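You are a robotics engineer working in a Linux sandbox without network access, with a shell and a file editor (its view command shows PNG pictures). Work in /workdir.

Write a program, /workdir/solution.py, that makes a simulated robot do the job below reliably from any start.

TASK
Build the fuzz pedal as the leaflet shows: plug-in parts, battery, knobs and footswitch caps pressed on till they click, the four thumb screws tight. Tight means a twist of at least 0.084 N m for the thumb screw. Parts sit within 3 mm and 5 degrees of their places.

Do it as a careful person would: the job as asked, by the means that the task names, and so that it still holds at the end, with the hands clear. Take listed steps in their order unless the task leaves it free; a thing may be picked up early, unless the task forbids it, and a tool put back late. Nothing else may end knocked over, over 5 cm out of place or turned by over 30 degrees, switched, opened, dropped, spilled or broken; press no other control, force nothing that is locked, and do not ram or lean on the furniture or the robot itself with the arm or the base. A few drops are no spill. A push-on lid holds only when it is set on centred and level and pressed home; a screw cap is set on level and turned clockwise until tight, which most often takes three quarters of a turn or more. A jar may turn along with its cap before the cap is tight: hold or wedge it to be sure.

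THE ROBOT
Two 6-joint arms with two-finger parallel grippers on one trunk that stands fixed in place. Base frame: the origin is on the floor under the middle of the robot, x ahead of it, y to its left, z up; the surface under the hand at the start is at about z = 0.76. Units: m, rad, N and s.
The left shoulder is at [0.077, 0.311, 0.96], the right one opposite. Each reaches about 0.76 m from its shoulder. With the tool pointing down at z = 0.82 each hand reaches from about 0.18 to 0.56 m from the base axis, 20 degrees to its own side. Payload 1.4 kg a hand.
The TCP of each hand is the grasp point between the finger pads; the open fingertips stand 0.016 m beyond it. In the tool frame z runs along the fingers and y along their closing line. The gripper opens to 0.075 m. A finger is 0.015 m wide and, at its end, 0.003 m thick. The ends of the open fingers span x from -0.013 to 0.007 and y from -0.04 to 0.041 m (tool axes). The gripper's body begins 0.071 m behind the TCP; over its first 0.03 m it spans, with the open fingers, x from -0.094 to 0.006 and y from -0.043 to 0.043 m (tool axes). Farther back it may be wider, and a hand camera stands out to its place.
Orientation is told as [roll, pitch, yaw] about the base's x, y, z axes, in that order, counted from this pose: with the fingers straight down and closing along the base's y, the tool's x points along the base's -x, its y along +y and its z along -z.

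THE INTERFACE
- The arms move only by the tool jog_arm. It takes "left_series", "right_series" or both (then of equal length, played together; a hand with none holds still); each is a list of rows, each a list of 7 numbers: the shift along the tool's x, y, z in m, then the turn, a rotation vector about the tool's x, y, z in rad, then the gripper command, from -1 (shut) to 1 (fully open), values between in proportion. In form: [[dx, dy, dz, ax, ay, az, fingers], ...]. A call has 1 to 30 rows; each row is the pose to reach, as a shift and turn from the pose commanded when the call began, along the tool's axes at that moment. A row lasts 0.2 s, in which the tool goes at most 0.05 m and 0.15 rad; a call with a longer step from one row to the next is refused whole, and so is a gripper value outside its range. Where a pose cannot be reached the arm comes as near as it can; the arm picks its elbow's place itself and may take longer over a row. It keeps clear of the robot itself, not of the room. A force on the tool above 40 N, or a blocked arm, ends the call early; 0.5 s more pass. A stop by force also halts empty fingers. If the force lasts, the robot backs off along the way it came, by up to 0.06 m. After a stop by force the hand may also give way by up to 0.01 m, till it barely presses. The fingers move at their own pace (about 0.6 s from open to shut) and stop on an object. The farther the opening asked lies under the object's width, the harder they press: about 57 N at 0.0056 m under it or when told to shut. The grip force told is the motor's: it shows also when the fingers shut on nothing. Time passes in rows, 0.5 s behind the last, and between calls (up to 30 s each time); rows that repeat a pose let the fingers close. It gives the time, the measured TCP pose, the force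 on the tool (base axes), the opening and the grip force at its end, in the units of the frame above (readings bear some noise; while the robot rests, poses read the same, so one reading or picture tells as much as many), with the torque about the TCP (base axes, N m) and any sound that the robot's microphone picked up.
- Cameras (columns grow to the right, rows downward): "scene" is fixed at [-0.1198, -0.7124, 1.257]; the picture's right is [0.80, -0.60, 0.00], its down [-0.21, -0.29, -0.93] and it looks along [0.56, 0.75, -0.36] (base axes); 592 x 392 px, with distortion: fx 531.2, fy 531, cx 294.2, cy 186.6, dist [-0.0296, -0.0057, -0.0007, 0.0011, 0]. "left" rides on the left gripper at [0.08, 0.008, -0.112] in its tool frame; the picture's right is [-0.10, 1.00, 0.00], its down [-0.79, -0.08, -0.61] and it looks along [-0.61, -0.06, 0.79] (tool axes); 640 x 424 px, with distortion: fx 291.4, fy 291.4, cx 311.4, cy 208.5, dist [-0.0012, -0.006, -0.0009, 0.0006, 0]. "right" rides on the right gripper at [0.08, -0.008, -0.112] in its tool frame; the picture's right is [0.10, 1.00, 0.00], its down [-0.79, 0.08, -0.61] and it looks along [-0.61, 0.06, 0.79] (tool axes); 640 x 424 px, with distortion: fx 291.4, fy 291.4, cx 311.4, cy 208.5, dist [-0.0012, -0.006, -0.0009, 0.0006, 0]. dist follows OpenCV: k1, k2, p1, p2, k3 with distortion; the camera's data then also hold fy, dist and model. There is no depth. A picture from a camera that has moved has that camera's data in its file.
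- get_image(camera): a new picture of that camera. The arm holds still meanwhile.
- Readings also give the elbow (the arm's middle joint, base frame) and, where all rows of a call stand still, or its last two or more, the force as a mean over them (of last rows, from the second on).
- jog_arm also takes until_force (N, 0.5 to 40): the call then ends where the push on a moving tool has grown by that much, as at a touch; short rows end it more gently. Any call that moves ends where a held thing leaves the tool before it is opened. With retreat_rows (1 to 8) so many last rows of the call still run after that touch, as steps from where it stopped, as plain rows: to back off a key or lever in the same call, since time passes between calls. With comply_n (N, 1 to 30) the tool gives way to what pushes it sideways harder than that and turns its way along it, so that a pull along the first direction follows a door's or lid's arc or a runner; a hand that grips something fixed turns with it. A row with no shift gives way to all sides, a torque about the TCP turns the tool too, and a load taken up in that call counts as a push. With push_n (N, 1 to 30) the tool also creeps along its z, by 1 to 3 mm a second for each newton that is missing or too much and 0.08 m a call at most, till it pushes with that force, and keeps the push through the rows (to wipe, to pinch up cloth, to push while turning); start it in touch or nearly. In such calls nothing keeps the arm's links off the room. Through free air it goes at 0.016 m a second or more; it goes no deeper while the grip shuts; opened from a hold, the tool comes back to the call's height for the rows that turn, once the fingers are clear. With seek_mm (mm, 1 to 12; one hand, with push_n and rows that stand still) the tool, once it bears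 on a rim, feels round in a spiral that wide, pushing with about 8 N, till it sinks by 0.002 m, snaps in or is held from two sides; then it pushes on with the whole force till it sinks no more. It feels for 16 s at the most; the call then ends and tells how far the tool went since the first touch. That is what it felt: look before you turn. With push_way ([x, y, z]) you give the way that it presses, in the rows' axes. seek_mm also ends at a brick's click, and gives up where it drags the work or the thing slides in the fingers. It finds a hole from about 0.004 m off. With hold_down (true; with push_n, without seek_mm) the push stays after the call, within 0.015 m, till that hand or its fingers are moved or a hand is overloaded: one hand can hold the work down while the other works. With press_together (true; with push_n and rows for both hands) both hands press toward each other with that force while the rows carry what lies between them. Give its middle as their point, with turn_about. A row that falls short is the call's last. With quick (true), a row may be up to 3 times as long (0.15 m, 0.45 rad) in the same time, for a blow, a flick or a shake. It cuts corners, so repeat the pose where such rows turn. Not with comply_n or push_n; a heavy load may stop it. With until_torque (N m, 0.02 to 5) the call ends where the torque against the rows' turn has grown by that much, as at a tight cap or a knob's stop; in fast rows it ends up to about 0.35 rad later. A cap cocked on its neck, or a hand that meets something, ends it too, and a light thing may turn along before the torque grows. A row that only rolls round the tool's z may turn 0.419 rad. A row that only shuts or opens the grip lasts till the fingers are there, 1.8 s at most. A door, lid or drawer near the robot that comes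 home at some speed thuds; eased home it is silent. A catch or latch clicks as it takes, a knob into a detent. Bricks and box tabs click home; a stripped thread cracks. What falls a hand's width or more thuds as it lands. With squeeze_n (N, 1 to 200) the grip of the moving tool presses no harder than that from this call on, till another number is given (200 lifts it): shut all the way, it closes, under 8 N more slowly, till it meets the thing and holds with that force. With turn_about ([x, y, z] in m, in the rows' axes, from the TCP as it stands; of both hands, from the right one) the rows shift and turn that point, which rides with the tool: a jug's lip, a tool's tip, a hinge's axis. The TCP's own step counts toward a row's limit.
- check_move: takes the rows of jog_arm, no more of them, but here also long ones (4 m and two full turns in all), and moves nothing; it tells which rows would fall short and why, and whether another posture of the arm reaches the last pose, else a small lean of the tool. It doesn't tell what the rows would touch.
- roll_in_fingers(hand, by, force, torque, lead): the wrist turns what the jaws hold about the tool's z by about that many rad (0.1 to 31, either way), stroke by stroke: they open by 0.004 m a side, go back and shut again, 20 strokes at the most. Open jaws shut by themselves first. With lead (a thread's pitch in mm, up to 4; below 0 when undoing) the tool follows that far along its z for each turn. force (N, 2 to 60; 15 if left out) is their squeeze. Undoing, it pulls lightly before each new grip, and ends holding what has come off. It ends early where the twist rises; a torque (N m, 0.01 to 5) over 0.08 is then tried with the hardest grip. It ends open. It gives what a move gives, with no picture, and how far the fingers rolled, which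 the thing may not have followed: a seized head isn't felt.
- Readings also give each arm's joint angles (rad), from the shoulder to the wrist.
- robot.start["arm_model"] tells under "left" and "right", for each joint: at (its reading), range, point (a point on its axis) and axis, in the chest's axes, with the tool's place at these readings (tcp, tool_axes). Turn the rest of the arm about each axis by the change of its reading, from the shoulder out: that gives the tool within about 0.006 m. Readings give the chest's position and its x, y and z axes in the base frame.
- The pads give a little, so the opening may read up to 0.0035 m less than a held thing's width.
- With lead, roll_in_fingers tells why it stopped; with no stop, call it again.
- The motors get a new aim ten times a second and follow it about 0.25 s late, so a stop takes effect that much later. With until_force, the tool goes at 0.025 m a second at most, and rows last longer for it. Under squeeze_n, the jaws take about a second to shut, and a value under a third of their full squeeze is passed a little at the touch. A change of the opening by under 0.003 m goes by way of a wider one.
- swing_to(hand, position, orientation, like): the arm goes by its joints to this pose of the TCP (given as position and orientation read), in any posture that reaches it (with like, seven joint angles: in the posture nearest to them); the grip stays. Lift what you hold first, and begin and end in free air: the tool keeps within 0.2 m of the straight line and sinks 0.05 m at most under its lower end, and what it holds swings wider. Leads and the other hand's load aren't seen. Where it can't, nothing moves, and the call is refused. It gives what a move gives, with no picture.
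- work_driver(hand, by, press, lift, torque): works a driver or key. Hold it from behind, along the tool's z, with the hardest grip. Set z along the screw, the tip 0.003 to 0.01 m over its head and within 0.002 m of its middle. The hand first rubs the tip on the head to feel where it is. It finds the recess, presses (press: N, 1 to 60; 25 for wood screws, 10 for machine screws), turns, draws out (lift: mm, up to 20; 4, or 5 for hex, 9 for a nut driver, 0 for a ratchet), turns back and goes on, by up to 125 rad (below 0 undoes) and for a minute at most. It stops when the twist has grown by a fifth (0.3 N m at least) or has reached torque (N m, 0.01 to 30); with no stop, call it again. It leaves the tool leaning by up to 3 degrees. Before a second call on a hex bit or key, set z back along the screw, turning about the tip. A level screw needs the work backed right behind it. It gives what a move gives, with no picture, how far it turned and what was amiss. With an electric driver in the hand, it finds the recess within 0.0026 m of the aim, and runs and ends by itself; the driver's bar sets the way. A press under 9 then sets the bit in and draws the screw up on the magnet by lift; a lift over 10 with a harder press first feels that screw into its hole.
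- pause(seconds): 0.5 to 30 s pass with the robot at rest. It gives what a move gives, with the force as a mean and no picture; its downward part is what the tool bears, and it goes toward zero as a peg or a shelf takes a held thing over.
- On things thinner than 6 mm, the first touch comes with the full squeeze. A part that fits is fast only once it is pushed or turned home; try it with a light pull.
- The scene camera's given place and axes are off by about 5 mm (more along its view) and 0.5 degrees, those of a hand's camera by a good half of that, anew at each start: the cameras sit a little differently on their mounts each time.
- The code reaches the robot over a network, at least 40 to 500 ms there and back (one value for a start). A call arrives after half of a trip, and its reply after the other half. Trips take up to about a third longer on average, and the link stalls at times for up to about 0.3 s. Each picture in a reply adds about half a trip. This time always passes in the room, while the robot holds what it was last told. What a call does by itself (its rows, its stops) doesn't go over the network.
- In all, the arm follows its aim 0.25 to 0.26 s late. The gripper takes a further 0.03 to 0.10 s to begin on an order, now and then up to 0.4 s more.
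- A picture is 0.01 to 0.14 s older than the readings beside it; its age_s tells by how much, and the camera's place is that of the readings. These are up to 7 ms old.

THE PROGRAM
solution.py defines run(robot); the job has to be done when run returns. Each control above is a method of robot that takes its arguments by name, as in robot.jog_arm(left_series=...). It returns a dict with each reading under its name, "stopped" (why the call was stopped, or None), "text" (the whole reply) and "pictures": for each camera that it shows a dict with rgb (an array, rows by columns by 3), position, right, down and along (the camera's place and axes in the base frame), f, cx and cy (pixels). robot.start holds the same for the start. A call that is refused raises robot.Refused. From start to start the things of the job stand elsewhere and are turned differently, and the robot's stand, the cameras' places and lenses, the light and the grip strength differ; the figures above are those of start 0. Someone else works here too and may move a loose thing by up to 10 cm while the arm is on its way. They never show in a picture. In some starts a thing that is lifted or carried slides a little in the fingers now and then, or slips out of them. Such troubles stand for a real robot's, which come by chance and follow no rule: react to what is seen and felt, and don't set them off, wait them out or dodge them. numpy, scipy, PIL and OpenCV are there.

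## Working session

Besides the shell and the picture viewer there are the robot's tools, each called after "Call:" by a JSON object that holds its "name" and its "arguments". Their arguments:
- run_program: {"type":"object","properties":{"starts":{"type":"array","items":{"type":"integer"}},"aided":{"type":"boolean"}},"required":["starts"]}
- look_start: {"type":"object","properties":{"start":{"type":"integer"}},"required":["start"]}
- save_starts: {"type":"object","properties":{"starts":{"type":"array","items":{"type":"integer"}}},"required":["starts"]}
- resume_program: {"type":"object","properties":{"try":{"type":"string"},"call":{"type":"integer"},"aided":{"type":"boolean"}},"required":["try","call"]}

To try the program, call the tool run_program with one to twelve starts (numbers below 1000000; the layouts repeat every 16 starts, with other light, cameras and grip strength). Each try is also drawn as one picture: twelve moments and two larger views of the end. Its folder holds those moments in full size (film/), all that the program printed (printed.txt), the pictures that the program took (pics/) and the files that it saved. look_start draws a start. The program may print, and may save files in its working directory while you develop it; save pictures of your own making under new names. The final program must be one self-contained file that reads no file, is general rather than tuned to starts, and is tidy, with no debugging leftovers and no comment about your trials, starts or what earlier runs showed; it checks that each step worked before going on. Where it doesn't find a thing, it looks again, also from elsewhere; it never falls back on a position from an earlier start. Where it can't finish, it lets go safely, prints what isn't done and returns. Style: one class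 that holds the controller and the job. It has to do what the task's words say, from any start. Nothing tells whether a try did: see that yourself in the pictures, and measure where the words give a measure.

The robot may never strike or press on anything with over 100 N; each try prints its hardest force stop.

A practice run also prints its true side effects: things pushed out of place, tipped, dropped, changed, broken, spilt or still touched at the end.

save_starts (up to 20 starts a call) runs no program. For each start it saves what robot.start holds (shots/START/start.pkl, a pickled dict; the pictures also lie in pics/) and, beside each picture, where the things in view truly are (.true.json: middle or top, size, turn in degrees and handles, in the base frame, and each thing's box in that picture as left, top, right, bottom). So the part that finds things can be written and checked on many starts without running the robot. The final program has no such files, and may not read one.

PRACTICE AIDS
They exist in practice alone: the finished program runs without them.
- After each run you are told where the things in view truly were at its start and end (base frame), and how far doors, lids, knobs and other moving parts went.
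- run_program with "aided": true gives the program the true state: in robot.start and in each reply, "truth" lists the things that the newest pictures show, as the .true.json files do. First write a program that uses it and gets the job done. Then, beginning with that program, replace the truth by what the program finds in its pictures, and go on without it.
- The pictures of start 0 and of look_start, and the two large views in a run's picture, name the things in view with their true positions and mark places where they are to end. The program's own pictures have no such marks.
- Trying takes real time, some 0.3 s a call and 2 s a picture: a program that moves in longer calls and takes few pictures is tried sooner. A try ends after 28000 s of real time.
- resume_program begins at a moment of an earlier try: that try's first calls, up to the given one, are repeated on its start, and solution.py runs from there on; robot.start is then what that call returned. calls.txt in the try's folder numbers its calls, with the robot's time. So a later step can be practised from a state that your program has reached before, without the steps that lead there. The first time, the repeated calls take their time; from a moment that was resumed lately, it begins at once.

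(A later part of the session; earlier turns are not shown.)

```bash
cd /workdir; cp src/a_geom.py dev/a_geom.py; sed -i "s#sys.path\[:0\]=\['/workdir/dev','/workdir/src'\]#sys.path[:0]=['/workdir/dev']#" dev/*.py
python3 - <<'E'
import json,glob
seen=set()
for f in glob.glob('/workdir/shots/*/pics/*.true.json')+glob.glob('/workdir/shots/*/*.true.json'):
    d=json.load(open(f)); d=d if isinstance(d,list) else d.get('things',d)
    for t in d:
        if t['name'] not in seen: seen.add(t['name']); print({k:v for k,v in t.items() if k!='box'})
E
cat > src/a_geom.py <<'E'
"""Builds the fuzz pedal with the two arms, guided by the hand cameras."""
import functools
import itertools
from types import SimpleNamespace as Record

import cv2
import numpy as np
from scipy.spatial import ConvexHull
from scipy.spatial.transform import Rotation

MM = 0.001
DEG = np.pi / 180
UP = np.array([0.0, 0.0, 1.0])
TOOL_DOWN = np.diag([-1.0, 1.0, -1.0])


# ---------------------------------------------------------------- geometry
# A pose is a 4 x 4 matrix; a step is a shift and a rotation vector, six numbers in all.

def turn(vector):
    return Rotation.from_rotvec(np.array(vector, float)).as_matrix()


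def turn_of(matrix):
    return Rotation.from_matrix(matrix).as_rotvec()


def about_z(angle):
    return turn(np.multiply.outer(angle, UP))


def about_y(angle):
    return turn(np.multiply.outer(angle, [0, 1, 0]))


def unit(vector):
    return vector / (np.linalg.norm(vector, axis=-1, keepdims=True) + 1e-12)


def wrap(angle, period=2 * np.pi):
    return (angle + period / 2) % period - period / 2


def frame(position=(0, 0, 0), rotation=np.eye(3)):
    pose = np.zeros(np.broadcast_shapes(np.shape(position)[:-1], np.shape(rotation)[:-2]) + (4, 4))
    pose[..., :3, :3], pose[..., :3, 3], pose[..., 3, 3] = rotation, position, 1
    return pose


def inverse(pose):
    return frame(-pose[:3, :3].T @ pose[:3, 3], pose[:3, :3].T)


def apply(pose, points):
    return np.asarray(points) @ pose[:3, :3].T + pose[:3, 3]


def shifted(pose, shift):
    return frame(pose[..., :3, 3] + shift, pose[..., :3, :3])


def nudged(pose, step):
    """The pose shifted by step[:3] and turned about its own origin by step[3:]."""
    return frame(pose[:3, 3] + step[..., :3], turn(step[..., 3:]) @ pose[:3, :3])


def step_between(start, end):
    return np.r_[end[:3, 3] - start[:3, 3], turn_of(end[:3, :3] @ start[:3, :3].T)]


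def yaw_of(pose):
    return np.arctan2(pose[1, 0], pose[0, 0])


def tilt_of(pose):
    return np.arccos(np.clip(pose[2, 2], -1, 1))


def leaning(yaw, lean):
    """The tool's axes when its fingers point down and lean toward the heading yaw."""
    return about_z(yaw) @ about_y(-np.asarray(lean)) @ TOOL_DOWN


def carried(lever=(0, 0, 0), axes=np.eye(3)):
    """How a step, given along the axes, moves a frame that rides at the lever's end."""
    x, y, z = lever
    jacobian = np.zeros((6, 6))
    jacobian[:3, :3] = jacobian[3:, 3:] = axes
    jacobian[:3, 3:] = np.array([[0, z, -y], [-z, 0, x], [y, -x, 0]]) @ axes
    return jacobian


def doubt(across, height, tilt, yaw):
    """The covariance of a step, from spreads in millimetres and degrees."""
    return np.diag(np.square([across * MM, across * MM, height * MM, tilt * DEG, tilt * DEG, yaw * DEG]))


# ---------------------------------------------------------------- shapes
# A shape is made of convex solids, which hide and block things, and of marks: points on its
# edges, each with its direction and, on the flank of a cylinder, the signed radius. Sizes in mm.

def line(start, end, spacing=3.0):
    start, end = np.array(start, float), np.array(end, float)
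    count = int(np.clip(np.linalg.norm(end - start) / spacing + 0.37, 2, 16))
    return [Record(marks=[[*(start + (end - start) * (k + 1) / (count + 1)), *unit(end - start), 0]
                          for k in range(count)])]


def path(*corners, spacing=3.0):
    return sum((line(a, b, spacing) for a, b in zip(corners, corners[1:])), [])


def rect(x, y, half_x, half_y, z):
    return path(*[(x + a * half_x, y + b * half_y, z) for a, b in ((1, 1), (-1, 1), (-1, -1), (1, -1), (1, 1))])


def circle(x, y, radius, z):
    angles = np.linspace(0, 2 * np.pi, 10 if radius < 3.7 else 18, endpoint=False)
    return [Record(marks=[[x + radius * np.cos(a), y + radius * np.sin(a), z, -np.sin(a), np.cos(a), 0, 0]
                          for a in angles])]


def solid(corners, colour=None):
    return [Record(corners=np.array(corners, float), colour=colour)]


def block(x, y, half_x, half_y, low, high, colour=None):
    return solid(list(itertools.product((x - half_x, x + half_x), (y - half_y, y + half_y), (low, high))), colour)


def peg(x, y, radius, low, high, colour=None, top_radius=None):
    angles = np.linspace(0, 2 * np.pi, 12, endpoint=False)
    return solid([(x + r * np.cos(a), y + r * np.sin(a), z)
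                  for r, z in ((radius, low), (top_radius or radius, high)) for a in angles], colour)


def box(x, y, half_x, half_y, low, high, colour=None, foot=True):
    parts = block(x, y, half_x, half_y, low, high, colour) + rect(x, y, half_x, half_y, high)
    if high - low > 2.7:
        for a, b in itertools.product((x - half_x, x + half_x), (y - half_y, y + half_y)):
            parts += line((a, b, low), (a, b, high), 2.0)
    return parts + (rect(x, y, half_x, half_y, low) if foot else [])


def cylinder(x, y, radius, low, high, colour=None, foot=True, top_radius=None):
    top_radius = top_radius or radius
    flanks = [[x, y, low + (high - low) * share, 0, 0, 1, side * (radius + (top_radius - radius) * share)]
              for share in np.linspace(0, 1, 5 if high - low < 7.3 else 7)[1:-1] for side in (-1, 1)]
    return (peg(x, y, radius, low, high, colour, top_radius) + [Record(marks=flanks)]
            + circle(x, y, top_radius, high) + (circle(x, y, radius, low) if foot else []))


def make_shape(parts):
    marks = np.array([mark for part in parts for mark in getattr(part, "marks", [])], float).reshape(-1, 7)
    solids = [part for part in parts if hasattr(part, "corners")]
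    corners = [part.corners * MM for part in solids]
    planes = np.tile([0.0, 0, 0, -1], (len(solids), 14, 1))
    skin = []
    for index, points in enumerate(corners):
        hull = ConvexHull(points)
        faces = np.unique(hull.equations.round(6) + 0.0, axis=0)[:14]
        planes[index, :len(faces)] = faces
        touching = np.abs(points @ faces[:, :3].T + faces[:, 3]) < 0.01 * MM
        for a, b in zip(*np.nonzero(np.triu(touching.astype(int) @ touching.T >= 2, 1))):
            count = min(int(np.linalg.norm(points[a] - points[b]) / (3 * MM)) + 2, 26)
            skin.append(np.linspace(points[a], points[b], count))
    every = np.vstack(corners)
    return Record(points=marks[:, :3] * MM, ways=marks[:, 3:6], radii=marks[:, 6] * MM, corners=corners,
                  planes=planes.astype(np.float32), skin=np.unique(np.vstack(skin).round(4), axis=0),
                  colours=[part.colour for part in solids], low=every.min(0), high=every.max(0),
                  middle=(every.min(0) + every.max(0)) / 2, reach=np.linalg.norm(np.ptp(every, axis=0)) / 2)


def heights_over(shape, points):
    """The height of each point over each face of each of the shape's solids."""
    faces = shape.planes.reshape(-1, 4)
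    return (points.astype(np.float32) @ faces[:, :3].T + faces[:, 3]).reshape(len(points), *shape.planes.shape[:2])


def hidden_by(shape, points, eye, margin=-0.15 * MM):
    """Which of the points the shape, grown by the margin, hides from the eye (all in the shape's frame)."""
    sight = eye - points
    share = np.clip(((shape.middle - points) * sight).sum(1) / (sight * sight).sum(1), 0, 1)
    near = np.linalg.norm(points + share[:, None] * sight - shape.middle, axis=1) < shape.reach
    hidden = np.zeros(len(points), bool)
    if near.any():
        heights = heights_over(shape, points[near])
        rate = heights_over(shape, eye[None]) - heights + np.float32(1e-9)
        cut = (np.float32(margin) - heights) / rate
        hidden[near] = (np.where(rate < 0, cut, 0).max(2) < np.where(rate >= 0, cut, 1).min(2)).any(1)
    return hidden


def clearance(shape, points, enough):
    """About how far the nearest of the points (in the shape's frame) is from the shape."""
    near = points[((points > shape.low - enough) & (points < shape.high + enough)).all(1)]
    return min(heights_over(shape, near).max(2).min(), enough) if len(near) else enough


def gap_between(first, first_pose, second, second_pose, enough):
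    relative = inverse(first_pose) @ second_pose
    if np.linalg.norm(apply(relative, second.middle) - first.middle) > first.reach + second.reach + enough:
        return enough
    return min(clearance(first, apply(relative, second.skin), enough),
               clearance(second, apply(inverse(relative), first.skin), enough))


# ---------------------------------------------------------------- arms
# Joints, as counted here: azimuth, three pitches, the wrist's sideways tilt and its roll.

def make_arm(start, side):
    model = start["arm_model"][side]
    at, limits, points, axes = (np.array(model[key])[[0, 1, 3, 4, 5, 6]] for key in ("at", "range", "point", "axis"))
    points = points + start["chest position"]
    tool = frame(np.add(model["tcp"], start["chest position"]), turn(turn_of(np.array(model["tool_axes"]).T)))
    wrist = points[4] + axes[4] * ((points[5] - points[4]) @ axes[4])
    arm = Record(base=np.r_[points[0, :2], points[1, 2]], offset=np.linalg.norm(points[1, :2] - points[0, :2]),
                 links=np.linalg.norm(np.diff([*points[1:4], wrist], axis=0), axis=1),
                 wrist=apply(inverse(tool), wrist))
    joints = joints_for(arm, tool)
    signs = np.sign((arm_axes(arm, joints)[1] * axes).sum(1))
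    arm.limits = np.sort(joints[:, None] + signs[:, None] * (limits - at[:, None]), axis=1)
    return arm


def arm_points(arm, joints):
    """Shoulder, elbow, the forearm's end and the wrist."""
    out = about_z(joints[..., 0])[..., 0]
    points = [arm.base + out * arm.offset]
    for length, pitch in zip(arm.links, np.cumsum(joints[..., 1:4], -1).T):
        points.append(points[-1] + length * (out * np.sin(pitch)[..., None] + UP * np.cos(pitch)[..., None]))
    return points


def tool_pose(arm, joints):
    angles = np.stack([joints[..., 1:4].sum(-1), joints[..., 4], joints[..., 5]], -1)
    rotation = about_z(joints[..., 0]) @ Rotation.from_euler("YXZ", angles).as_matrix()
    return frame(arm_points(arm, joints)[-1] - rotation @ arm.wrist, rotation)


def joints_for(arm, pose):
    """The joints that give the tool this pose; where it is out of reach, the elbow comes out straight."""
    wrist = pose[..., :3, 3] + pose[..., :3, :3] @ arm.wrist - arm.base
    azimuth = np.arctan2(wrist[..., 1], wrist[..., 0])
    local = about_z(-azimuth) @ pose[..., :3, :3]
    pitch = np.arctan2(local[..., 0, 2], local[..., 2, 2]) % (2 * np.pi)
    upper, fore, last = arm.links
    out = np.hypot(wrist[..., 0], wrist[..., 1]) - arm.offset - last * np.sin(pitch)
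    up = wrist[..., 2] - last * np.cos(pitch)
    elbow = np.arccos(np.clip((out ** 2 + up ** 2 - upper ** 2 - fore ** 2) / (2 * upper * fore), -1, 1))
    shoulder = np.arctan2(out, up) - np.arctan2(fore * np.sin(elbow), upper + fore * np.cos(elbow))
    return np.stack([azimuth, shoulder, elbow, pitch - shoulder - elbow,
                     -np.arcsin(np.clip(local[..., 1, 2], -1, 1)), np.arctan2(local[..., 1, 0], local[..., 1, 1])], -1)


def joint_room(arm, joints):
    """The least angle left to a joint's stop; a nearly straight elbow counts as one."""
    room = np.minimum(joints - arm.limits[:, 0], arm.limits[:, 1] - joints)
    return np.minimum(room.min(-1), joints[..., 2] - 0.4)


def arm_axes(arm, joints):
    """A point on each joint's axis, and that axis."""
    points = arm_points(arm, joints)
    plane = about_z(joints[0])
    axes = [UP, *[plane[:, 1]] * 3, (plane @ about_y(joints[1:4].sum()))[:, 0], tool_pose(arm, joints)[:3, 2]]
    return np.array([arm.base, *points, points[-1]]), np.array(axes)


def arm_jacobian(arm, joints, point):
    points, axes = arm_axes(arm, joints)
    return np.vstack([np.cross(axes, point - points).T, axes.T])


def gravity_loads(arm, joints):
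    """Roughly the torque (N m) that the arm's weight puts on each joint."""
    points, axes = arm_axes(arm, joints)
    middles = np.array([*(points[1:3] + points[2:4]) / 2, points[3], points[4],
                        apply(tool_pose(arm, joints), (-0.04, 0, -0.1))])
    torques = np.cross(middles - points[:, None], -9.8 * np.outer([1.4, 0.9, 0.45, 0.4, 0.7], UP))
    return np.triu((torques * axes[:, None]).sum(2), -1).sum(1)
E
cat > src/b_sight.py <<'E'


# ---------------------------------------------------------------- pictures

def make_view(picture):
    """A picture without lens distortion, with the camera's pose as it was read and a field of edge directions."""
    matrix = np.array([[picture["f"], 0, picture["cx"]], [0, picture.get("fy", picture["f"]), picture["cy"]], [0, 0, 1]])
    rgb = cv2.undistort(np.ascontiguousarray(picture["rgb"]), matrix, np.array(picture.get("dist", [0.0] * 5), float))
    rgb = cv2.GaussianBlur(rgb.astype(np.float32), (0, 0), 0.6)
    down, across = np.gradient(np.sqrt(rgb + 15), axis=(0, 1))
    tensor = np.dstack([(across ** 2 - down ** 2).sum(2), 2 * (across * down).sum(2), (across ** 2 + down ** 2).sum(2)])
    field = cv2.GaussianBlur(tensor[..., :2] / (tensor[..., 2:] + 0.06), (0, 0), 0.7)
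    axes = turn(turn_of(np.array([picture["right"], picture["down"], picture["along"]]).T))
    return Record(name="view", rgb=rgb, fields={0: field}, focal=np.diag(matrix)[:2], centre=matrix[:2, 2],
                  size=np.array(rgb.shape[1::-1]), read=frame(picture["position"], axes))


def edge_field(view, blur):
    level = min((0, 1.5, 3, 6), key=lambda each: abs(each - blur))
    if level not in view.fields:
        view.fields[level] = cv2.GaussianBlur(view.fields[0], (0, 0), level) * np.float32(1 + level / 4)
    return view.fields[level]


def project(view, points):
    local = (np.asarray(points) - view.pose[:3, 3]) @ view.pose[:3, :3]
    return local[..., :2] / np.maximum(local[..., 2:], 1e-3) * view.focal + view.centre


def inside(view, pixels, margin=4):
    return ((pixels > margin) & (pixels < view.size - 1 - margin)).all(-1)


def sample(image, pixels):
    """The image's values at the pixels, which come as an array of rows by columns by 2."""
    return cv2.remap(image, np.clip(pixels, -9, 9999).astype(np.float32), None, cv2.INTER_LINEAR)


def silhouette(view, shape, pose, grow=0, colour=None):
    """A mask of the pixels that the shape's solids cover, or those of them that have this colour."""
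    mask = np.zeros(view.size[::-1], np.uint8)
    for corners, each in zip(shape.corners, shape.colours):
        points = apply(pose, corners)
        if colour in (None, each) and ((points - view.pose[:3, 3]) @ view.pose[:3, 2]).min() > 0.005:
            cv2.fillConvexPoly(mask, cv2.convexHull((project(view, points) * 8).astype(np.int32)), 1, shift=3)
    return cv2.dilate(mask, np.ones((2 * grow + 1,) * 2, np.uint8)) > 0


def in_sight(view, points, blockers):
    """The indices of the points that lie in the picture with none of the blockers in front."""
    eye = view.pose[:3, 3]
    index = np.nonzero(inside(view, project(view, points)) & ((points - eye) @ view.pose[:3, 2] > 0.02))[0]
    for shape, pose, margin in blockers:
        back = inverse(pose)
        index = index[~hidden_by(shape, apply(back, points[index]), apply(back, eye), margin)]
    return index


def seen_marks(view, shape, pose, blockers):
    """The shape's marks in sight: their places, their pixels and the edges' normals in the picture."""
    eye = apply(inverse(pose), view.pose[:3, 3])
    sight = shape.points - eye
    points = apply(pose, shape.points + unit(np.cross(UP, sight)) * shape.radii[:, None])
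    index = in_sight(view, points, [*blockers, (shape, pose, -0.3 * MM)])
    index = index[np.linalg.norm(np.cross(unit(sight[index]), shape.ways[index]), axis=1) > 0.2]
    pixels = project(view, points[index])
    along = project(view, points[index] + shape.ways[index] @ pose[:3, :3].T * MM) - pixels
    return Record(view=view, index=index, points=points[index], pixels=pixels, normals=unit(along[:, ::-1] * [1, -1]))


def mark_jacobian(marks, origin):
    """Pixels that each mark moves along its normal per step of its shape about the origin."""
    view = marks.view
    local = (marks.points - view.pose[:3, 3]) @ view.pose[:3, :3]
    flat = marks.normals * view.focal / local[:, 2:]
    push = np.c_[flat, -(flat * local[:, :2]).sum(1) / local[:, 2]] @ view.pose[:3, :3].T
    return np.c_[push, np.cross(marks.points - origin, push)]


def edge_agreement(marks, origin, steps, blur):
    """For each step of the shape and each mark, how well an edge runs there: 1 at best, 0 by chance."""
    points = marks.points + steps[:, None, :3]
    if steps[:, 3:].any():
        points = points + np.cross(steps[:, None, 3:], marks.points - origin)
    x, y = marks.normals.T
    found = sample(edge_field(marks.view, blur), project(marks.view, points))
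    return found[..., 0] * (x * x - y * y) + found[..., 1] * (2 * x * y)


def nearest_edges(marks, spread):
    """For each mark the colour edge that best fits it: its offset in pixels and its weight."""
    steps = np.arange(-int(6 * spread) - 3, int(6 * spread) + 4) / 2
    spots = marks.pixels[:, None] + steps[None, :, None] * marks.normals[:, None]
    colours = sum(sample(marks.view.rgb, spots + side * marks.normals[:, None, ::-1] * [1, -1]) for side in (-1, 0, 1)) / 3
    change = np.linalg.norm(colours[:, 2:] - colours[:, :-2], axis=2) / np.sqrt(colours.mean(axis=(1, 2))[:, None] + 15)
    before, here, after = change[:, :-2], change[:, 1:-1], change[:, 2:]
    peak = (here > before) & (here >= after) & (here > 0.35)
    places = steps[2:-2] + np.where(peak, (before - after) / np.minimum(4 * (before + after - 2 * here), -1e-6), 0)
    merit = np.where(peak, here / (here + 1.0), 0) * np.exp(-0.5 * (places / spread) ** 2)
    best = (np.arange(len(merit)), merit.argmax(1))
    return places[best], merit[best]


def match(sights, shape, start, covariance):
    """Fits a shape to the edges in the sights (pairs of view and blockers), from a pose known that well."""
    def look(pose):
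        return [marks for marks in (seen_marks(view, shape, pose, blockers) for view, blockers in sights)
                if len(marks.index) > 2]

    def play(seen, spread):
        rows = np.vstack([mark_jacobian(marks, pose[:3, 3]) for marks in seen])
        return np.sqrt(np.mean(((rows @ spread) * rows).sum(1)))

    pose, prior = start, np.linalg.inv(covariance)
    seen, spread, random = look(pose), covariance, np.random.default_rng(0)
    for attempt in range(8):
        blur = play(seen, spread) if seen else 0
        if blur < 0.9:
            break
        steps = random.normal(size=(int(min(200 + 120 * blur, 1600)), 6)) @ np.linalg.cholesky(spread).T
        steps[0] = 0
        away = steps + step_between(start, pose)
        scores = sum(edge_agreement(marks, pose[:3, 3], steps, blur / 3).sum(1) for marks in seen)
        best = steps[np.argsort(((away @ prior) * away).sum(1) / 2 - scores)[:12]]
        centre = best[:3].mean(0) if np.abs(best[:3] - best[0]).max() < 2 * MM else best[0]
        pose, spread = nudged(pose, centre), spread * 0.12 + np.cov(best.T) * 0.35
        if blur > 4:
            seen = look(pose)
        else:
            for marks in seen:
                marks.points = marks.points + centre[:3] + np.cross(centre[3:], marks.points - pose[:3, 3] + centre[:3])
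    for spread in (1.3, 1.0, 0.8, 0.7, None):
        seen = look(pose)
        if not seen:
            return Record(pose=pose, count=0, support=0.0, merit=0.0)
        rows = np.vstack([mark_jacobian(marks, pose[:3, 3]) for marks in seen])
        offsets, weights = np.hstack([nearest_edges(marks, spread or 0.7) for marks in seen])
        information, pull = rows.T @ (rows * weights[:, None]) / 0.3, rows.T @ (weights * offsets) / 0.3
        if spread:
            pose = nudged(pose, np.linalg.solve(information + prior, pull - prior @ step_between(start, pose)))
    agreement = np.hstack([edge_agreement(marks, pose[:3, 3], np.zeros((1, 6)), 0)[0] for marks in seen])
    return Record(pose=pose, information=information, pull=pull, count=len(agreement), support=agreement.mean(),
                  merit=(agreement - 0.2).sum())
E
cat > src/c_kit.py <<'E'


# ---------------------------------------------------------------- the kit and the gripper, in mm
# In a thing's own frame x points away from the builder and z up, as it stands in the finished pedal.

@functools.lru_cache(maxsize=64)
def gripper_shape(opening):
    parts = block(-42, 0, 52, opening / 2 + 32, -71, -57) + block(-44, 0, 52, 45, -125, -71)
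    for side in (-1, 1):
        def at(x, out, z):
            return x, side * (opening / 2 + out), z

        levels = [[at(x, out, z) for x in (far, 7.1) for out in (0, thick)]
                  for far, thick, z in ((-5, 2.7, 14.3), (-25.5, 7.5, -12.6), (-60, 26, -57))]
        parts += solid(levels[0] + levels[1]) + solid(levels[1] + levels[2])
        parts += path(at(-26.6, 0, -14), at(-5, 0, 14.4), at(7.1, 0, 14.3), at(7.1, 2.73, 14.3),
                      at(7.1, 7.45, -12.55), at(7.1, 17.24, -36), spacing=2.0)
    return make_shape(parts)


def camera_shape():
    return make_shape(block(0, 0, 24, 24, -27, 3))


def tray_parts():
    return block(0, 0, 104.6, 94.4, -26, 0) + rect(0, 0, 99.8, 89.6, 0) + rect(0, 0, 104.6, 94.4, -0.7)


def parts_tray_shape():
    parts = tray_parts() + block(-73.3, 0, 6.8, 11.5, 0, 5.4) + block(-24.5, -48, 6.8, 11.5, 0, 5.4)
    for side in (-1, 1):
        parts += peg(-73.3, side * 34, 5.7, 0, 5.4) + peg(-73.3, side * 68, 5.7, 0, 5.4)
        parts += block(56, side * 30, 36, 4, 0, 10)
    return make_shape(parts)


def enclosure_shape():
    parts = block(0, 0, 59, 72.5, 0, 5) + rect(0, 0, 59, 72.5, 35) + rect(0, 0, 59, 72.5, 2)
    for a in (-1, 1):
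        parts += block(a * 57.5, 0, 1.5, 72.5, 0, 35) + block(0, a * 71, 59, 1.5, 0, 35)
        parts += line((a * 56, -59.5, 35), (a * 56, 59.5, 35)) + line((-46, a * 69.5, 35), (46, a * 69.5, 35))
        for b in (-1, 1):
            parts += block(a * 52.5, b * 66, 6.5, 6.5, 0, 35) + circle(a * 51, b * 64.5, 2.2, 35)
            parts += path((a * 56, b * 59.5, 35), (a * 46, b * 59.5, 35), (a * 46, b * 69.5, 35))
            parts += line((a * 59, b * 72.5, 2), (a * 59, b * 72.5, 35), 5)
        parts += cylinder(-7.3, a * 46.3, 3.2, 5, 8.7) + cylinder(46.4, a * 46.3, 3.2, 5, 8.7)
        parts += cylinder(-7.3, a * 46.3, 1.6, 8.7, 18, foot=False)
        parts += block(-36.5 + a * 15.1, 0, 1.1, 28.1, 5, 10) + block(-36.5, a * 27, 16.2, 1.1, 5, 10)
    return make_shape(parts + rect(-36.5, 0, 16.2, 28.1, 10) + rect(-36.5, 0, 16.2, 28.1, 5))


def board_shape():
    parts = box(0, 0, 33, 52, -1.6, 0, "green", foot=False) + circle(-26.3, 46, 2.2, 0) + circle(-26.3, -46, 2.2, 0)
    for x in (0.7, -22.3):
        parts += box(x, 0, 6, 10.3, 0, 5.5) + cylinder(x, 31, 5.5, 0, 5.5) + cylinder(x, -31, 5.5, 0, 5.5)
    for y in (-36, 0, 36):
        parts += box(22.6, y, 5.7, 5.7, 0, 11) + cylinder(22.6, y, 3, 11, 40, foot=False)
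    return make_shape(parts)


def panel_shape():
    parts = box(0, 0, 59, 72.5, -2, 0, "purple", foot=False) + box(0, 0, 2.5, 29.7, 0, 21)
    for side in (-1, 1):
        parts += circle(51, side * 64.5, 2.5, 0) + circle(-51, side * 64.5, 2.5, 0) + circle(41, side * 36, 4.4, 0)
        parts += cylinder(-28.6, side * 42.7, 4.5, 2.5, 15, foot=False) + peg(-28.6, side * 42.7, 7, 0, 2.5)
        parts += block(-28.6, side * 42.7, 6, 6, -13, -2)
    return make_shape(parts + circle(41, 0, 4.4, 0))


def make_shapes():
    def can(radius, height, colour):
        return make_shape(cylinder(0, 0, radius, 5.5, height, colour) + cylinder(0, 0, 3, 0, 5.5))

    def brick(height, colour):
        return make_shape(box(0, 0, 5.5, 10, 5.5, height, colour) + box(0, 0, 3.7, 8.2, 0, 5.5))

    battery = (block(0, 7.45, 12.7, 16.85, 0, 17, "black") + block(0, -14.9, 12.7, 5.5, 0, 17, "gold")
               + box(0, 1.95, 12.7, 22.35, 0, 17)[1:] + block(0, -22.4, 10, 2.1, 5, 12)
               + path((12.7, -9.4, 0), (12.7, -9.4, 17), (-12.7, -9.4, 17), (-12.7, -9.4, 0), (12.7, -9.4, 0)))
    return {"table": make_shape(block(0, 0, 900, 900, -40, 0)), "camera": camera_shape(),
            "parts tray": parts_tray_shape(), "panel tray": make_shape(tray_parts()),
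            "enclosure": enclosure_shape(), "board": board_shape(), "panel": panel_shape(),
            "capacitor": can(5.25, 18, "blue"), "transistor": can(4.9, 14, "silver"),
            "chip": brick(11, "black"), "relay": brick(17, "orange"), "battery": make_shape(battery),
            "screw": make_shape(cylinder(0, 0, 6.3, 9, 18, "gold") + cylinder(0, 0, 2, 0, 9)),
            "knob": make_shape(cylinder(0, 0, 10.3, 0, 17, "cream", top_radius=8.9)),
            "cap": make_shape(cylinder(0, 0, 11.2, 0, 11, "red", top_radius=9.6))}
E
```

```text
{'name': 'circuit board', 'centre': [0.618, 0.178, 0.817], 'size': [0.104, 0.066, 0.042], 'yaw': -90.0, 'tilt': 0, 'foot_top_z': [0.796, 0.838]}
{'name': 'pedal face panel', 'centre': [0.606, -0.218, 0.805], 'size': [0.145, 0.118, 0.032], 'yaw': -90.0, 'tilt': 0, 'foot_top_z': [0.789, 0.821]}
{'name': 'transistor', 'centre': [0.473, 0.18, 0.793], 'size': [0.01, 0.01, 0.014], 'yaw': -140.0, 'tilt': 0, 'foot_top_z': [0.786, 0.8]}
{'name': 'capacitor', 'centre': [0.564, 0.151, 0.795], 'size': [0.011, 0.011, 0.018], 'yaw': 32.0, 'tilt': 0, 'foot_top_z': [0.786, 0.804]}
{'name': 'amplifier chip', 'centre': [0.625, 0.261, 0.791], 'size': [0.02, 0.011, 0.011], 'yaw': -164.0, 'tilt': 0, 'foot_top_z': [0.786, 0.797]}
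{'name': 'relay', 'centre': [0.592, 0.1, 0.794], 'size': [0.02, 0.011, 0.017], 'yaw': -109.0, 'tilt': 0, 'foot_top_z': [0.786, 0.803]}
{'name': 'pedal battery', 'centre': [0.538, 0.218, 0.795], 'size': [0.049, 0.026, 0.017], 'yaw': -86.0, 'tilt': 0, 'foot_top_z': [0.786, 0.803]}
{'name': 'thumb screw', 'centre': [0.477, -0.146, 0.796], 'size': [0.013, 0.013, 0.018], 'yaw': -180.0, 'tilt': 0, 'foot_top_z': [0.787, 0.805]}
{'name': 'pedal knob', 'centre': [0.516, -0.146, 0.794], 'size': [0.02, 0.02, 0.017], 'yaw': -90.0, 'tilt': 0, 'foot_top_z': [0.786, 0.803]}
{'name': 'footswitch cap', 'centre': [0.516, -0.182, 0.791], 'size': [0.022, 0.022, 0.011], 'yaw': -90.0, 'tilt': 0, 'foot_top_z': [0.786, 0.797]}
```

```bash
cd /workdir; cat > src/d_belief.py <<'E'


class PedalBuilder:
    """Keeps one estimate of the arms' errors and of every thing's pose, and does the job with it."""

    def __init__(self, robot):
        self.robot = robot
        self.shapes = make_shapes()
        self.estimate, self.covariance = np.zeros(0), np.zeros((0, 0))
        self.things, self.views, self.hands = [], [], []
        self.left, self.right = self.add_hand("left"), self.add_hand("right")
        self.table = self.add("table")
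        self.put(self.table, None, frame((0.45, 0, TABLE_HEIGHT)), doubt(0.01, 2, 0.05, 0.01))
        self.note(robot.start)

    # ------------------------------------------------------------ the estimate
    # A thing's pose is kept relative to its parent: the table, another thing or a hand.

    def new_slot(self, size):
        self.estimate = np.r_[self.estimate, np.zeros(size)]
        self.covariance = np.pad(self.covariance, (0, size))
        return slice(len(self.estimate) - size, len(self.estimate))

    def add(self, name):
        thing = Record(name=name, shape=self.shapes[name], slot=self.new_slot(6), parent=None, pose=None)
        self.things.append(thing)
        return thing

    def add_hand(self, side):
        """A hand's share of the estimate: its joints' offsets, their slack and their sag under load."""
        start = self.robot.start
        arm, tool = make_arm(start, side), self.read_pose(start, side)
        hand = Record(name="hand", side=side, arm=arm, slot=self.new_slot(18), parent=None, command=tool,
                      joints=joints_for(arm, tool), opening=WIDEST, lead=np.outer([-1, 1], JOINT_FRICTION),
                      mount=inverse(tool) @ make_view(start["pictures"][side]).read, held=None, adrift=False)
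        self.estimate[hand.slot][12:] = JOINT_SAG
        self.covariance[hand.slot, hand.slot] = np.diag(np.square([*JOINT_OFFSET, *[JOINT_SLACK] * 6, *JOINT_SAG_DOUBT]))
        self.hands.append(hand)
        self.refresh()
        hand.camera = self.add("camera")
        self.put(hand.camera, hand, hand.pose @ hand.mount, doubt(2.7, 2.7, 0.22, 0.22))
        return hand

    @staticmethod
    def read_pose(reply, side):
        return frame(reply[side + "_position"], Rotation.from_euler("xyz", reply[side + "_orientation"]).as_matrix() @ TOOL_DOWN)

    def note(self, reply):
        for hand in self.hands:
            hand.width, hand.force = reply[hand.side + "_width"], np.array(reply[hand.side + "_ft_force"])
            hand.shape = gripper_shape(round(hand.width / MM * 5) / 5)
            self.note_pose(hand, self.read_pose(reply, hand.side))

    def note_pose(self, hand, read):
        """Takes a new reading of the tool; what was known of the slack fades as the joints move."""
        joints = joints_for(hand.arm, read)
        moved = np.abs(joints - hand.joints)
        kept = np.exp(-moved / 0.15)
        offsets, slack = hand.slot.start + np.arange(12).reshape(2, 6)
        self.estimate[slack] *= kept
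        self.covariance[slack] *= kept[:, None]
        self.covariance[:, slack] *= kept
        self.covariance[slack, slack] += (1 - kept ** 2) * JOINT_SLACK ** 2
        self.covariance[offsets, offsets] += moved * 0.0004 ** 2
        hand.joints = joints
        self.refresh()

    def joint_errors(self, hand, true):
        """How the hand's share of the estimate adds up to its joints' errors in this posture."""
        return np.hstack([np.eye(6), np.eye(6), np.diag(gravity_loads(hand.arm, true))])

    def refresh(self):
        for hand in self.hands:
            share = self.estimate[hand.slot]
            hand.errors = self.joint_errors(hand, hand.joints + share[:6])
            hand.true = hand.joints + hand.errors @ share
            hand.pose = tool_pose(hand.arm, hand.true)

        def refresh_children(parent):
            for thing in self.things + self.views:
                if thing.parent is parent and thing.pose is not None:
                    thing.pose = nudged(thing.anchor, self.estimate[thing.slot])
                    if parent is not None:
                        thing.pose = parent.pose @ thing.pose
                    refresh_children(thing)

        for root in (None, *self.hands):
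            refresh_children(root)

    def dependence(self, thing, point):
        """How a frame that rides on the thing at this point depends on the estimate."""
        rows = np.zeros((6, len(self.estimate)))
        while thing is not None:
            if thing.name == "hand":
                rows[:, thing.slot] = arm_jacobian(thing.arm, thing.true, point) @ thing.errors
            else:
                axes = np.eye(3) if thing.parent is None else thing.parent.pose[:3, :3]
                rows[:, thing.slot] = carried(point - thing.pose[:3, 3], axes)
            thing = thing.parent
        return rows

    def relation(self, thing, other):
        return self.dependence(thing, thing.pose[:3, 3]) - self.dependence(other, thing.pose[:3, 3])

    def put(self, thing, parent, pose, covariance):
        """Sets a thing's pose afresh, known that well along its parent's axes."""
        self.estimate[thing.slot] = self.covariance[thing.slot] = self.covariance[:, thing.slot] = 0
        self.covariance[thing.slot, thing.slot] = covariance
        thing.parent, thing.pose = parent, pose
        thing.anchor = pose if parent is None else inverse(parent.pose) @ pose
        self.refresh()

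    def attach(self, thing, parent, like=None):
        """Lets a thing ride on a new parent from where it is, or from where `like` is."""
        like = like or thing
        rows = carried(axes=np.eye(3) if parent is None else parent.pose[:3, :3]).T @ self.relation(like, parent)
        cross = rows @ self.covariance
        own = cross @ rows.T
        self.put(thing, parent, like.pose, own)
        cross[:, thing.slot] = own
        self.covariance[thing.slot], self.covariance[:, thing.slot] = cross, cross.T

    def loosen(self, thing, covariance):
        self.covariance[thing.slot, thing.slot] += covariance

    def absorb(self, thing, other, relative, information, pull=np.zeros(6)):
        """Takes in that the thing has this pose relative to the other, known that well along the other's axes."""
        before = self.estimate.copy()
        for attempt in range(4):
            rows = carried(axes=other.pose[:3, :3]).T @ self.relation(thing, other)
            miss = step_between(inverse(other.pose) @ thing.pose, relative)
            cross = self.covariance @ rows.T
            gain = cross @ np.linalg.inv(np.eye(6) + information @ rows @ cross)
            after = before + gain @ (information @ (miss + rows @ (self.estimate - before)) + pull)
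            change, self.estimate = np.abs(after - self.estimate).max(), after
            self.refresh()
            if change < 0.01:
                break
        self.covariance -= gain @ information @ cross.T
        self.covariance = (self.covariance + self.covariance.T) / 2

    # ------------------------------------------------------------ seeing

    def known(self, *names):
        return [thing for thing in self.things if thing.pose is not None and thing.name in names]

    def blockers(self, view, thing):
        """What may hide the thing in this view; the gripper stands as it did then."""
        others = [(other.shape, other.pose, 0.0) for other in self.things
                  if other.pose is not None and other is not thing and other.name not in ("table", "camera")
                  and (view is self.views[-1] or other.parent not in self.hands)]
        return others if thing.name == "hand" else [(view.gripper, view.pose @ view.tool, 0.7 * MM), *others]

    def look(self, hand, *things):
        """Takes a picture and fits the fingers, the large things and the named ones to it."""
        view = make_view(self.robot.get_image(camera=hand.side)["pictures"][hand.side])
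        self.note_pose(hand, view.read @ inverse(hand.mount))
        view.slot = self.views.pop(0).slot if len(self.views) >= VIEWS_KEPT else self.new_slot(6)
        view.hand, view.gripper, view.tints, view.fits = hand, hand.shape, {}, {}
        self.attach(view, None, like=hand.camera)
        self.views.append(view)
        if hand.held is None and hand.width > 10 * MM:
            self.measure(view, hand)
        view.tool = inverse(view.pose) @ hand.pose
        for thing in self.known(*LANDMARKS):
            if thing not in things and thing.parent not in self.hands:
                self.measure(view, thing)
        return all([self.measure(view, thing) for thing in things])

    def measure(self, view, thing):
        """Fits the thing to the view's edges and, if they bear it out, takes the result in."""
        rows = self.relation(thing, view)
        fit = match([(view, self.blockers(view, thing))], thing.shape, thing.pose,
                    rows @ self.covariance @ rows.T + doubt(0.1, 0.1, 0.05, 0.05))
        view.fits[id(thing)] = fit
        if fit.count < 14 or fit.support < LEAST_SUPPORT:
            return False
        sight = apply(fit.pose, thing.shape.middle) - view.pose[:3, 3]
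        distance = np.linalg.norm(sight)
        pixel = distance / view.focal[0]
        floor = np.diag(np.repeat([0.15 * pixel, 0.25 * pixel / thing.shape.reach], 3) ** 2)
        floor[:3, :3] += np.outer(sight, sight) * (0.2 * pixel / thing.shape.reach) ** 2
        damping = np.linalg.inv(np.eye(6) + fit.information @ floor)
        axes = carried(axes=view.pose[:3, :3])
        self.absorb(thing, view, inverse(view.pose) @ fit.pose, axes.T @ damping @ fit.information @ axes,
                    axes.T @ damping @ fit.pull)
        return True
E
cat > src/c_const.py <<'E'


TABLE_HEIGHT = 0.76
WIDEST = 0.075
JOINT_OFFSET = np.array([0.03, 0.02, 0.02, 0.045, 0.04, 0.045])
JOINT_SLACK = 0.0018
JOINT_SAG = np.array([0, 1.3, 2.7, 3.5, 3.5, 0]) * 1e-3
JOINT_SAG_DOUBT = np.array([0.01, 0.7, 1.2, 2.5, 4, 0.01]) * 1e-3
JOINT_FRICTION = np.array([5, 16, 10, 9, 6, 6]) * 1e-3
LEAST_JOINT_STEP = np.array([1, 1.2, 2.5, 2.5, 1.5, 2]) * 1e-3
VIEWS_KEPT = 8
LEAST_SUPPORT = 0.3
LANDMARKS = ("board", "panel", "enclosure", "parts tray", "panel tray")
E
cat > dev/build.py <<'E'
import glob,os,sys,types
ORDER=['a_geom','b_sight','c_const','c_kit','d_belief','e_find','f_move','g_handle','h_job']
def text(): return ''.join(open(f'/workdir/src/{n}.py').read() for n in ORDER if os.path.exists(f'/workdir/src/{n}.py'))
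def load():
    m=types.ModuleType('prog'); sys.modules['prog']=m
    for_tb=f'/tmp/prog_{os.getpid()}.py'; t=text(); open(for_tb,'w').write(t)
    exec(compile(t,for_tb,'exec'),m.__dict__); return m
if __name__=='__main__': open('/workdir/solution.py','w').write(text())
E
cat > dev/t1.py <<'E'
import sys,pickle,time
sys.path.insert(0,'/workdir/dev')
import build; P=build.load(); from prog import *
np.set_printoptions(linewidth=200,suppress=True,precision=3)
class R: start=pickle.load(open('/workdir/shots/15/start.pkl','rb'))
t=time.time(); b=PedalBuilder(R); print(time.time()-t)
for h in b.hands:
    print(h.arm); print(h.joints, step_between(tool_pose(h.arm,h.joints),h.command)*1000, gravity_loads(h.arm,h.joints))
    L=pickle.load(open('/workdir/runs/005_start15/log.pkl','rb'))
    d=np.array([np.abs(joints_for(h.arm,b.read_pose(l,h.side))-h.joints)-np.abs(np.array(l[h.side+'_joint angles'])-R.start[h.side+'_joint angles'])[[0,1,3,4,5,6]] for t,c,r,l in L if c==h.side]); print(d.std(0)*1000)
    q=h.joints; J=arm_jacobian(h.arm,q,tool_pose(h.arm,q)[:3,3]); Jn=np.array([step_between(tool_pose(h.arm,q),tool_pose(h.arm,q+1e-6*e))/1e-6 for e in np.eye(6)]).T; print(np.abs(J-Jn).max())
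    Q=q+np.random.randn(5,6)*0.2; print(np.abs(joints_for(h.arm,tool_pose(h.arm,Q))-Q).max())
print({k:(len(s.points),len(s.skin)) for k,s in b.shapes.items()},len(b.left.shape.skin))
E
python3 dev/t1.py
```

```text
2.1444623470306396
namespace(base=array([0.06, 0.3 , 0.96]), offset=np.float64(0.019972981750354665), links=array([0.264, 0.252, 0.074]), wrist=array([-0.044,  0.   , -0.166]), limits=array([[-3.019,  2.583],
       [-1.536,  2.059],
       [-0.205,  2.814],
       [-1.296,  1.776],
       [-1.536,  1.536],
       [-2.059,  2.06 ]]))
[ 0.607  0.087  1.381  1.665 -0.012  0.603] [-0. -0.  0. -0.  0.  0.] [ 0.     5.617  4.905 -0.013  0.02  -0.   ]
[0.721 1.189 2.446 1.965 1.127 0.995]
1.1996203725522792e-07
1.6653345369377348e-15
namespace(base=array([ 0.06, -0.3 ,  0.96]), offset=np.float64(0.020014244927051346), links=array([0.264, 0.252, 0.074]), wrist=array([-0.044, -0.   , -0.166]), limits=array([[-2.583,  3.019],
       [-1.536,  2.059],
       [-0.205,  2.814],
       [-1.296,  1.776],
       [-1.536,  1.536],
       [-2.06 ,  2.059]]))
[-0.55   0.096  1.481  1.557  0.012 -0.546] [-0.  0.  0. -0. -0. -0.] [ 0.     5.715  4.93  -0.014 -0.02   0.   ]
[0.736 1.942 4.221 3.039 0.821 0.996]
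1.2103656196749135e-07
8.881784197001252e-16
{'table': (0, 252), 'camera': (0, 176), 'parts tray': (128, 728), 'panel tray': (128, 232), 'enclosure': (532, 1460), 'board': (580, 968), 'panel': (326, 652), 'capacitor': (72, 108), 'transistor': (72, 84), 'chip': (96, 88), 'relay': (108, 96), 'battery': (152, 190), 'screw': (76, 144), 'knob': (46, 108), 'cap': (46, 84)} 904
```

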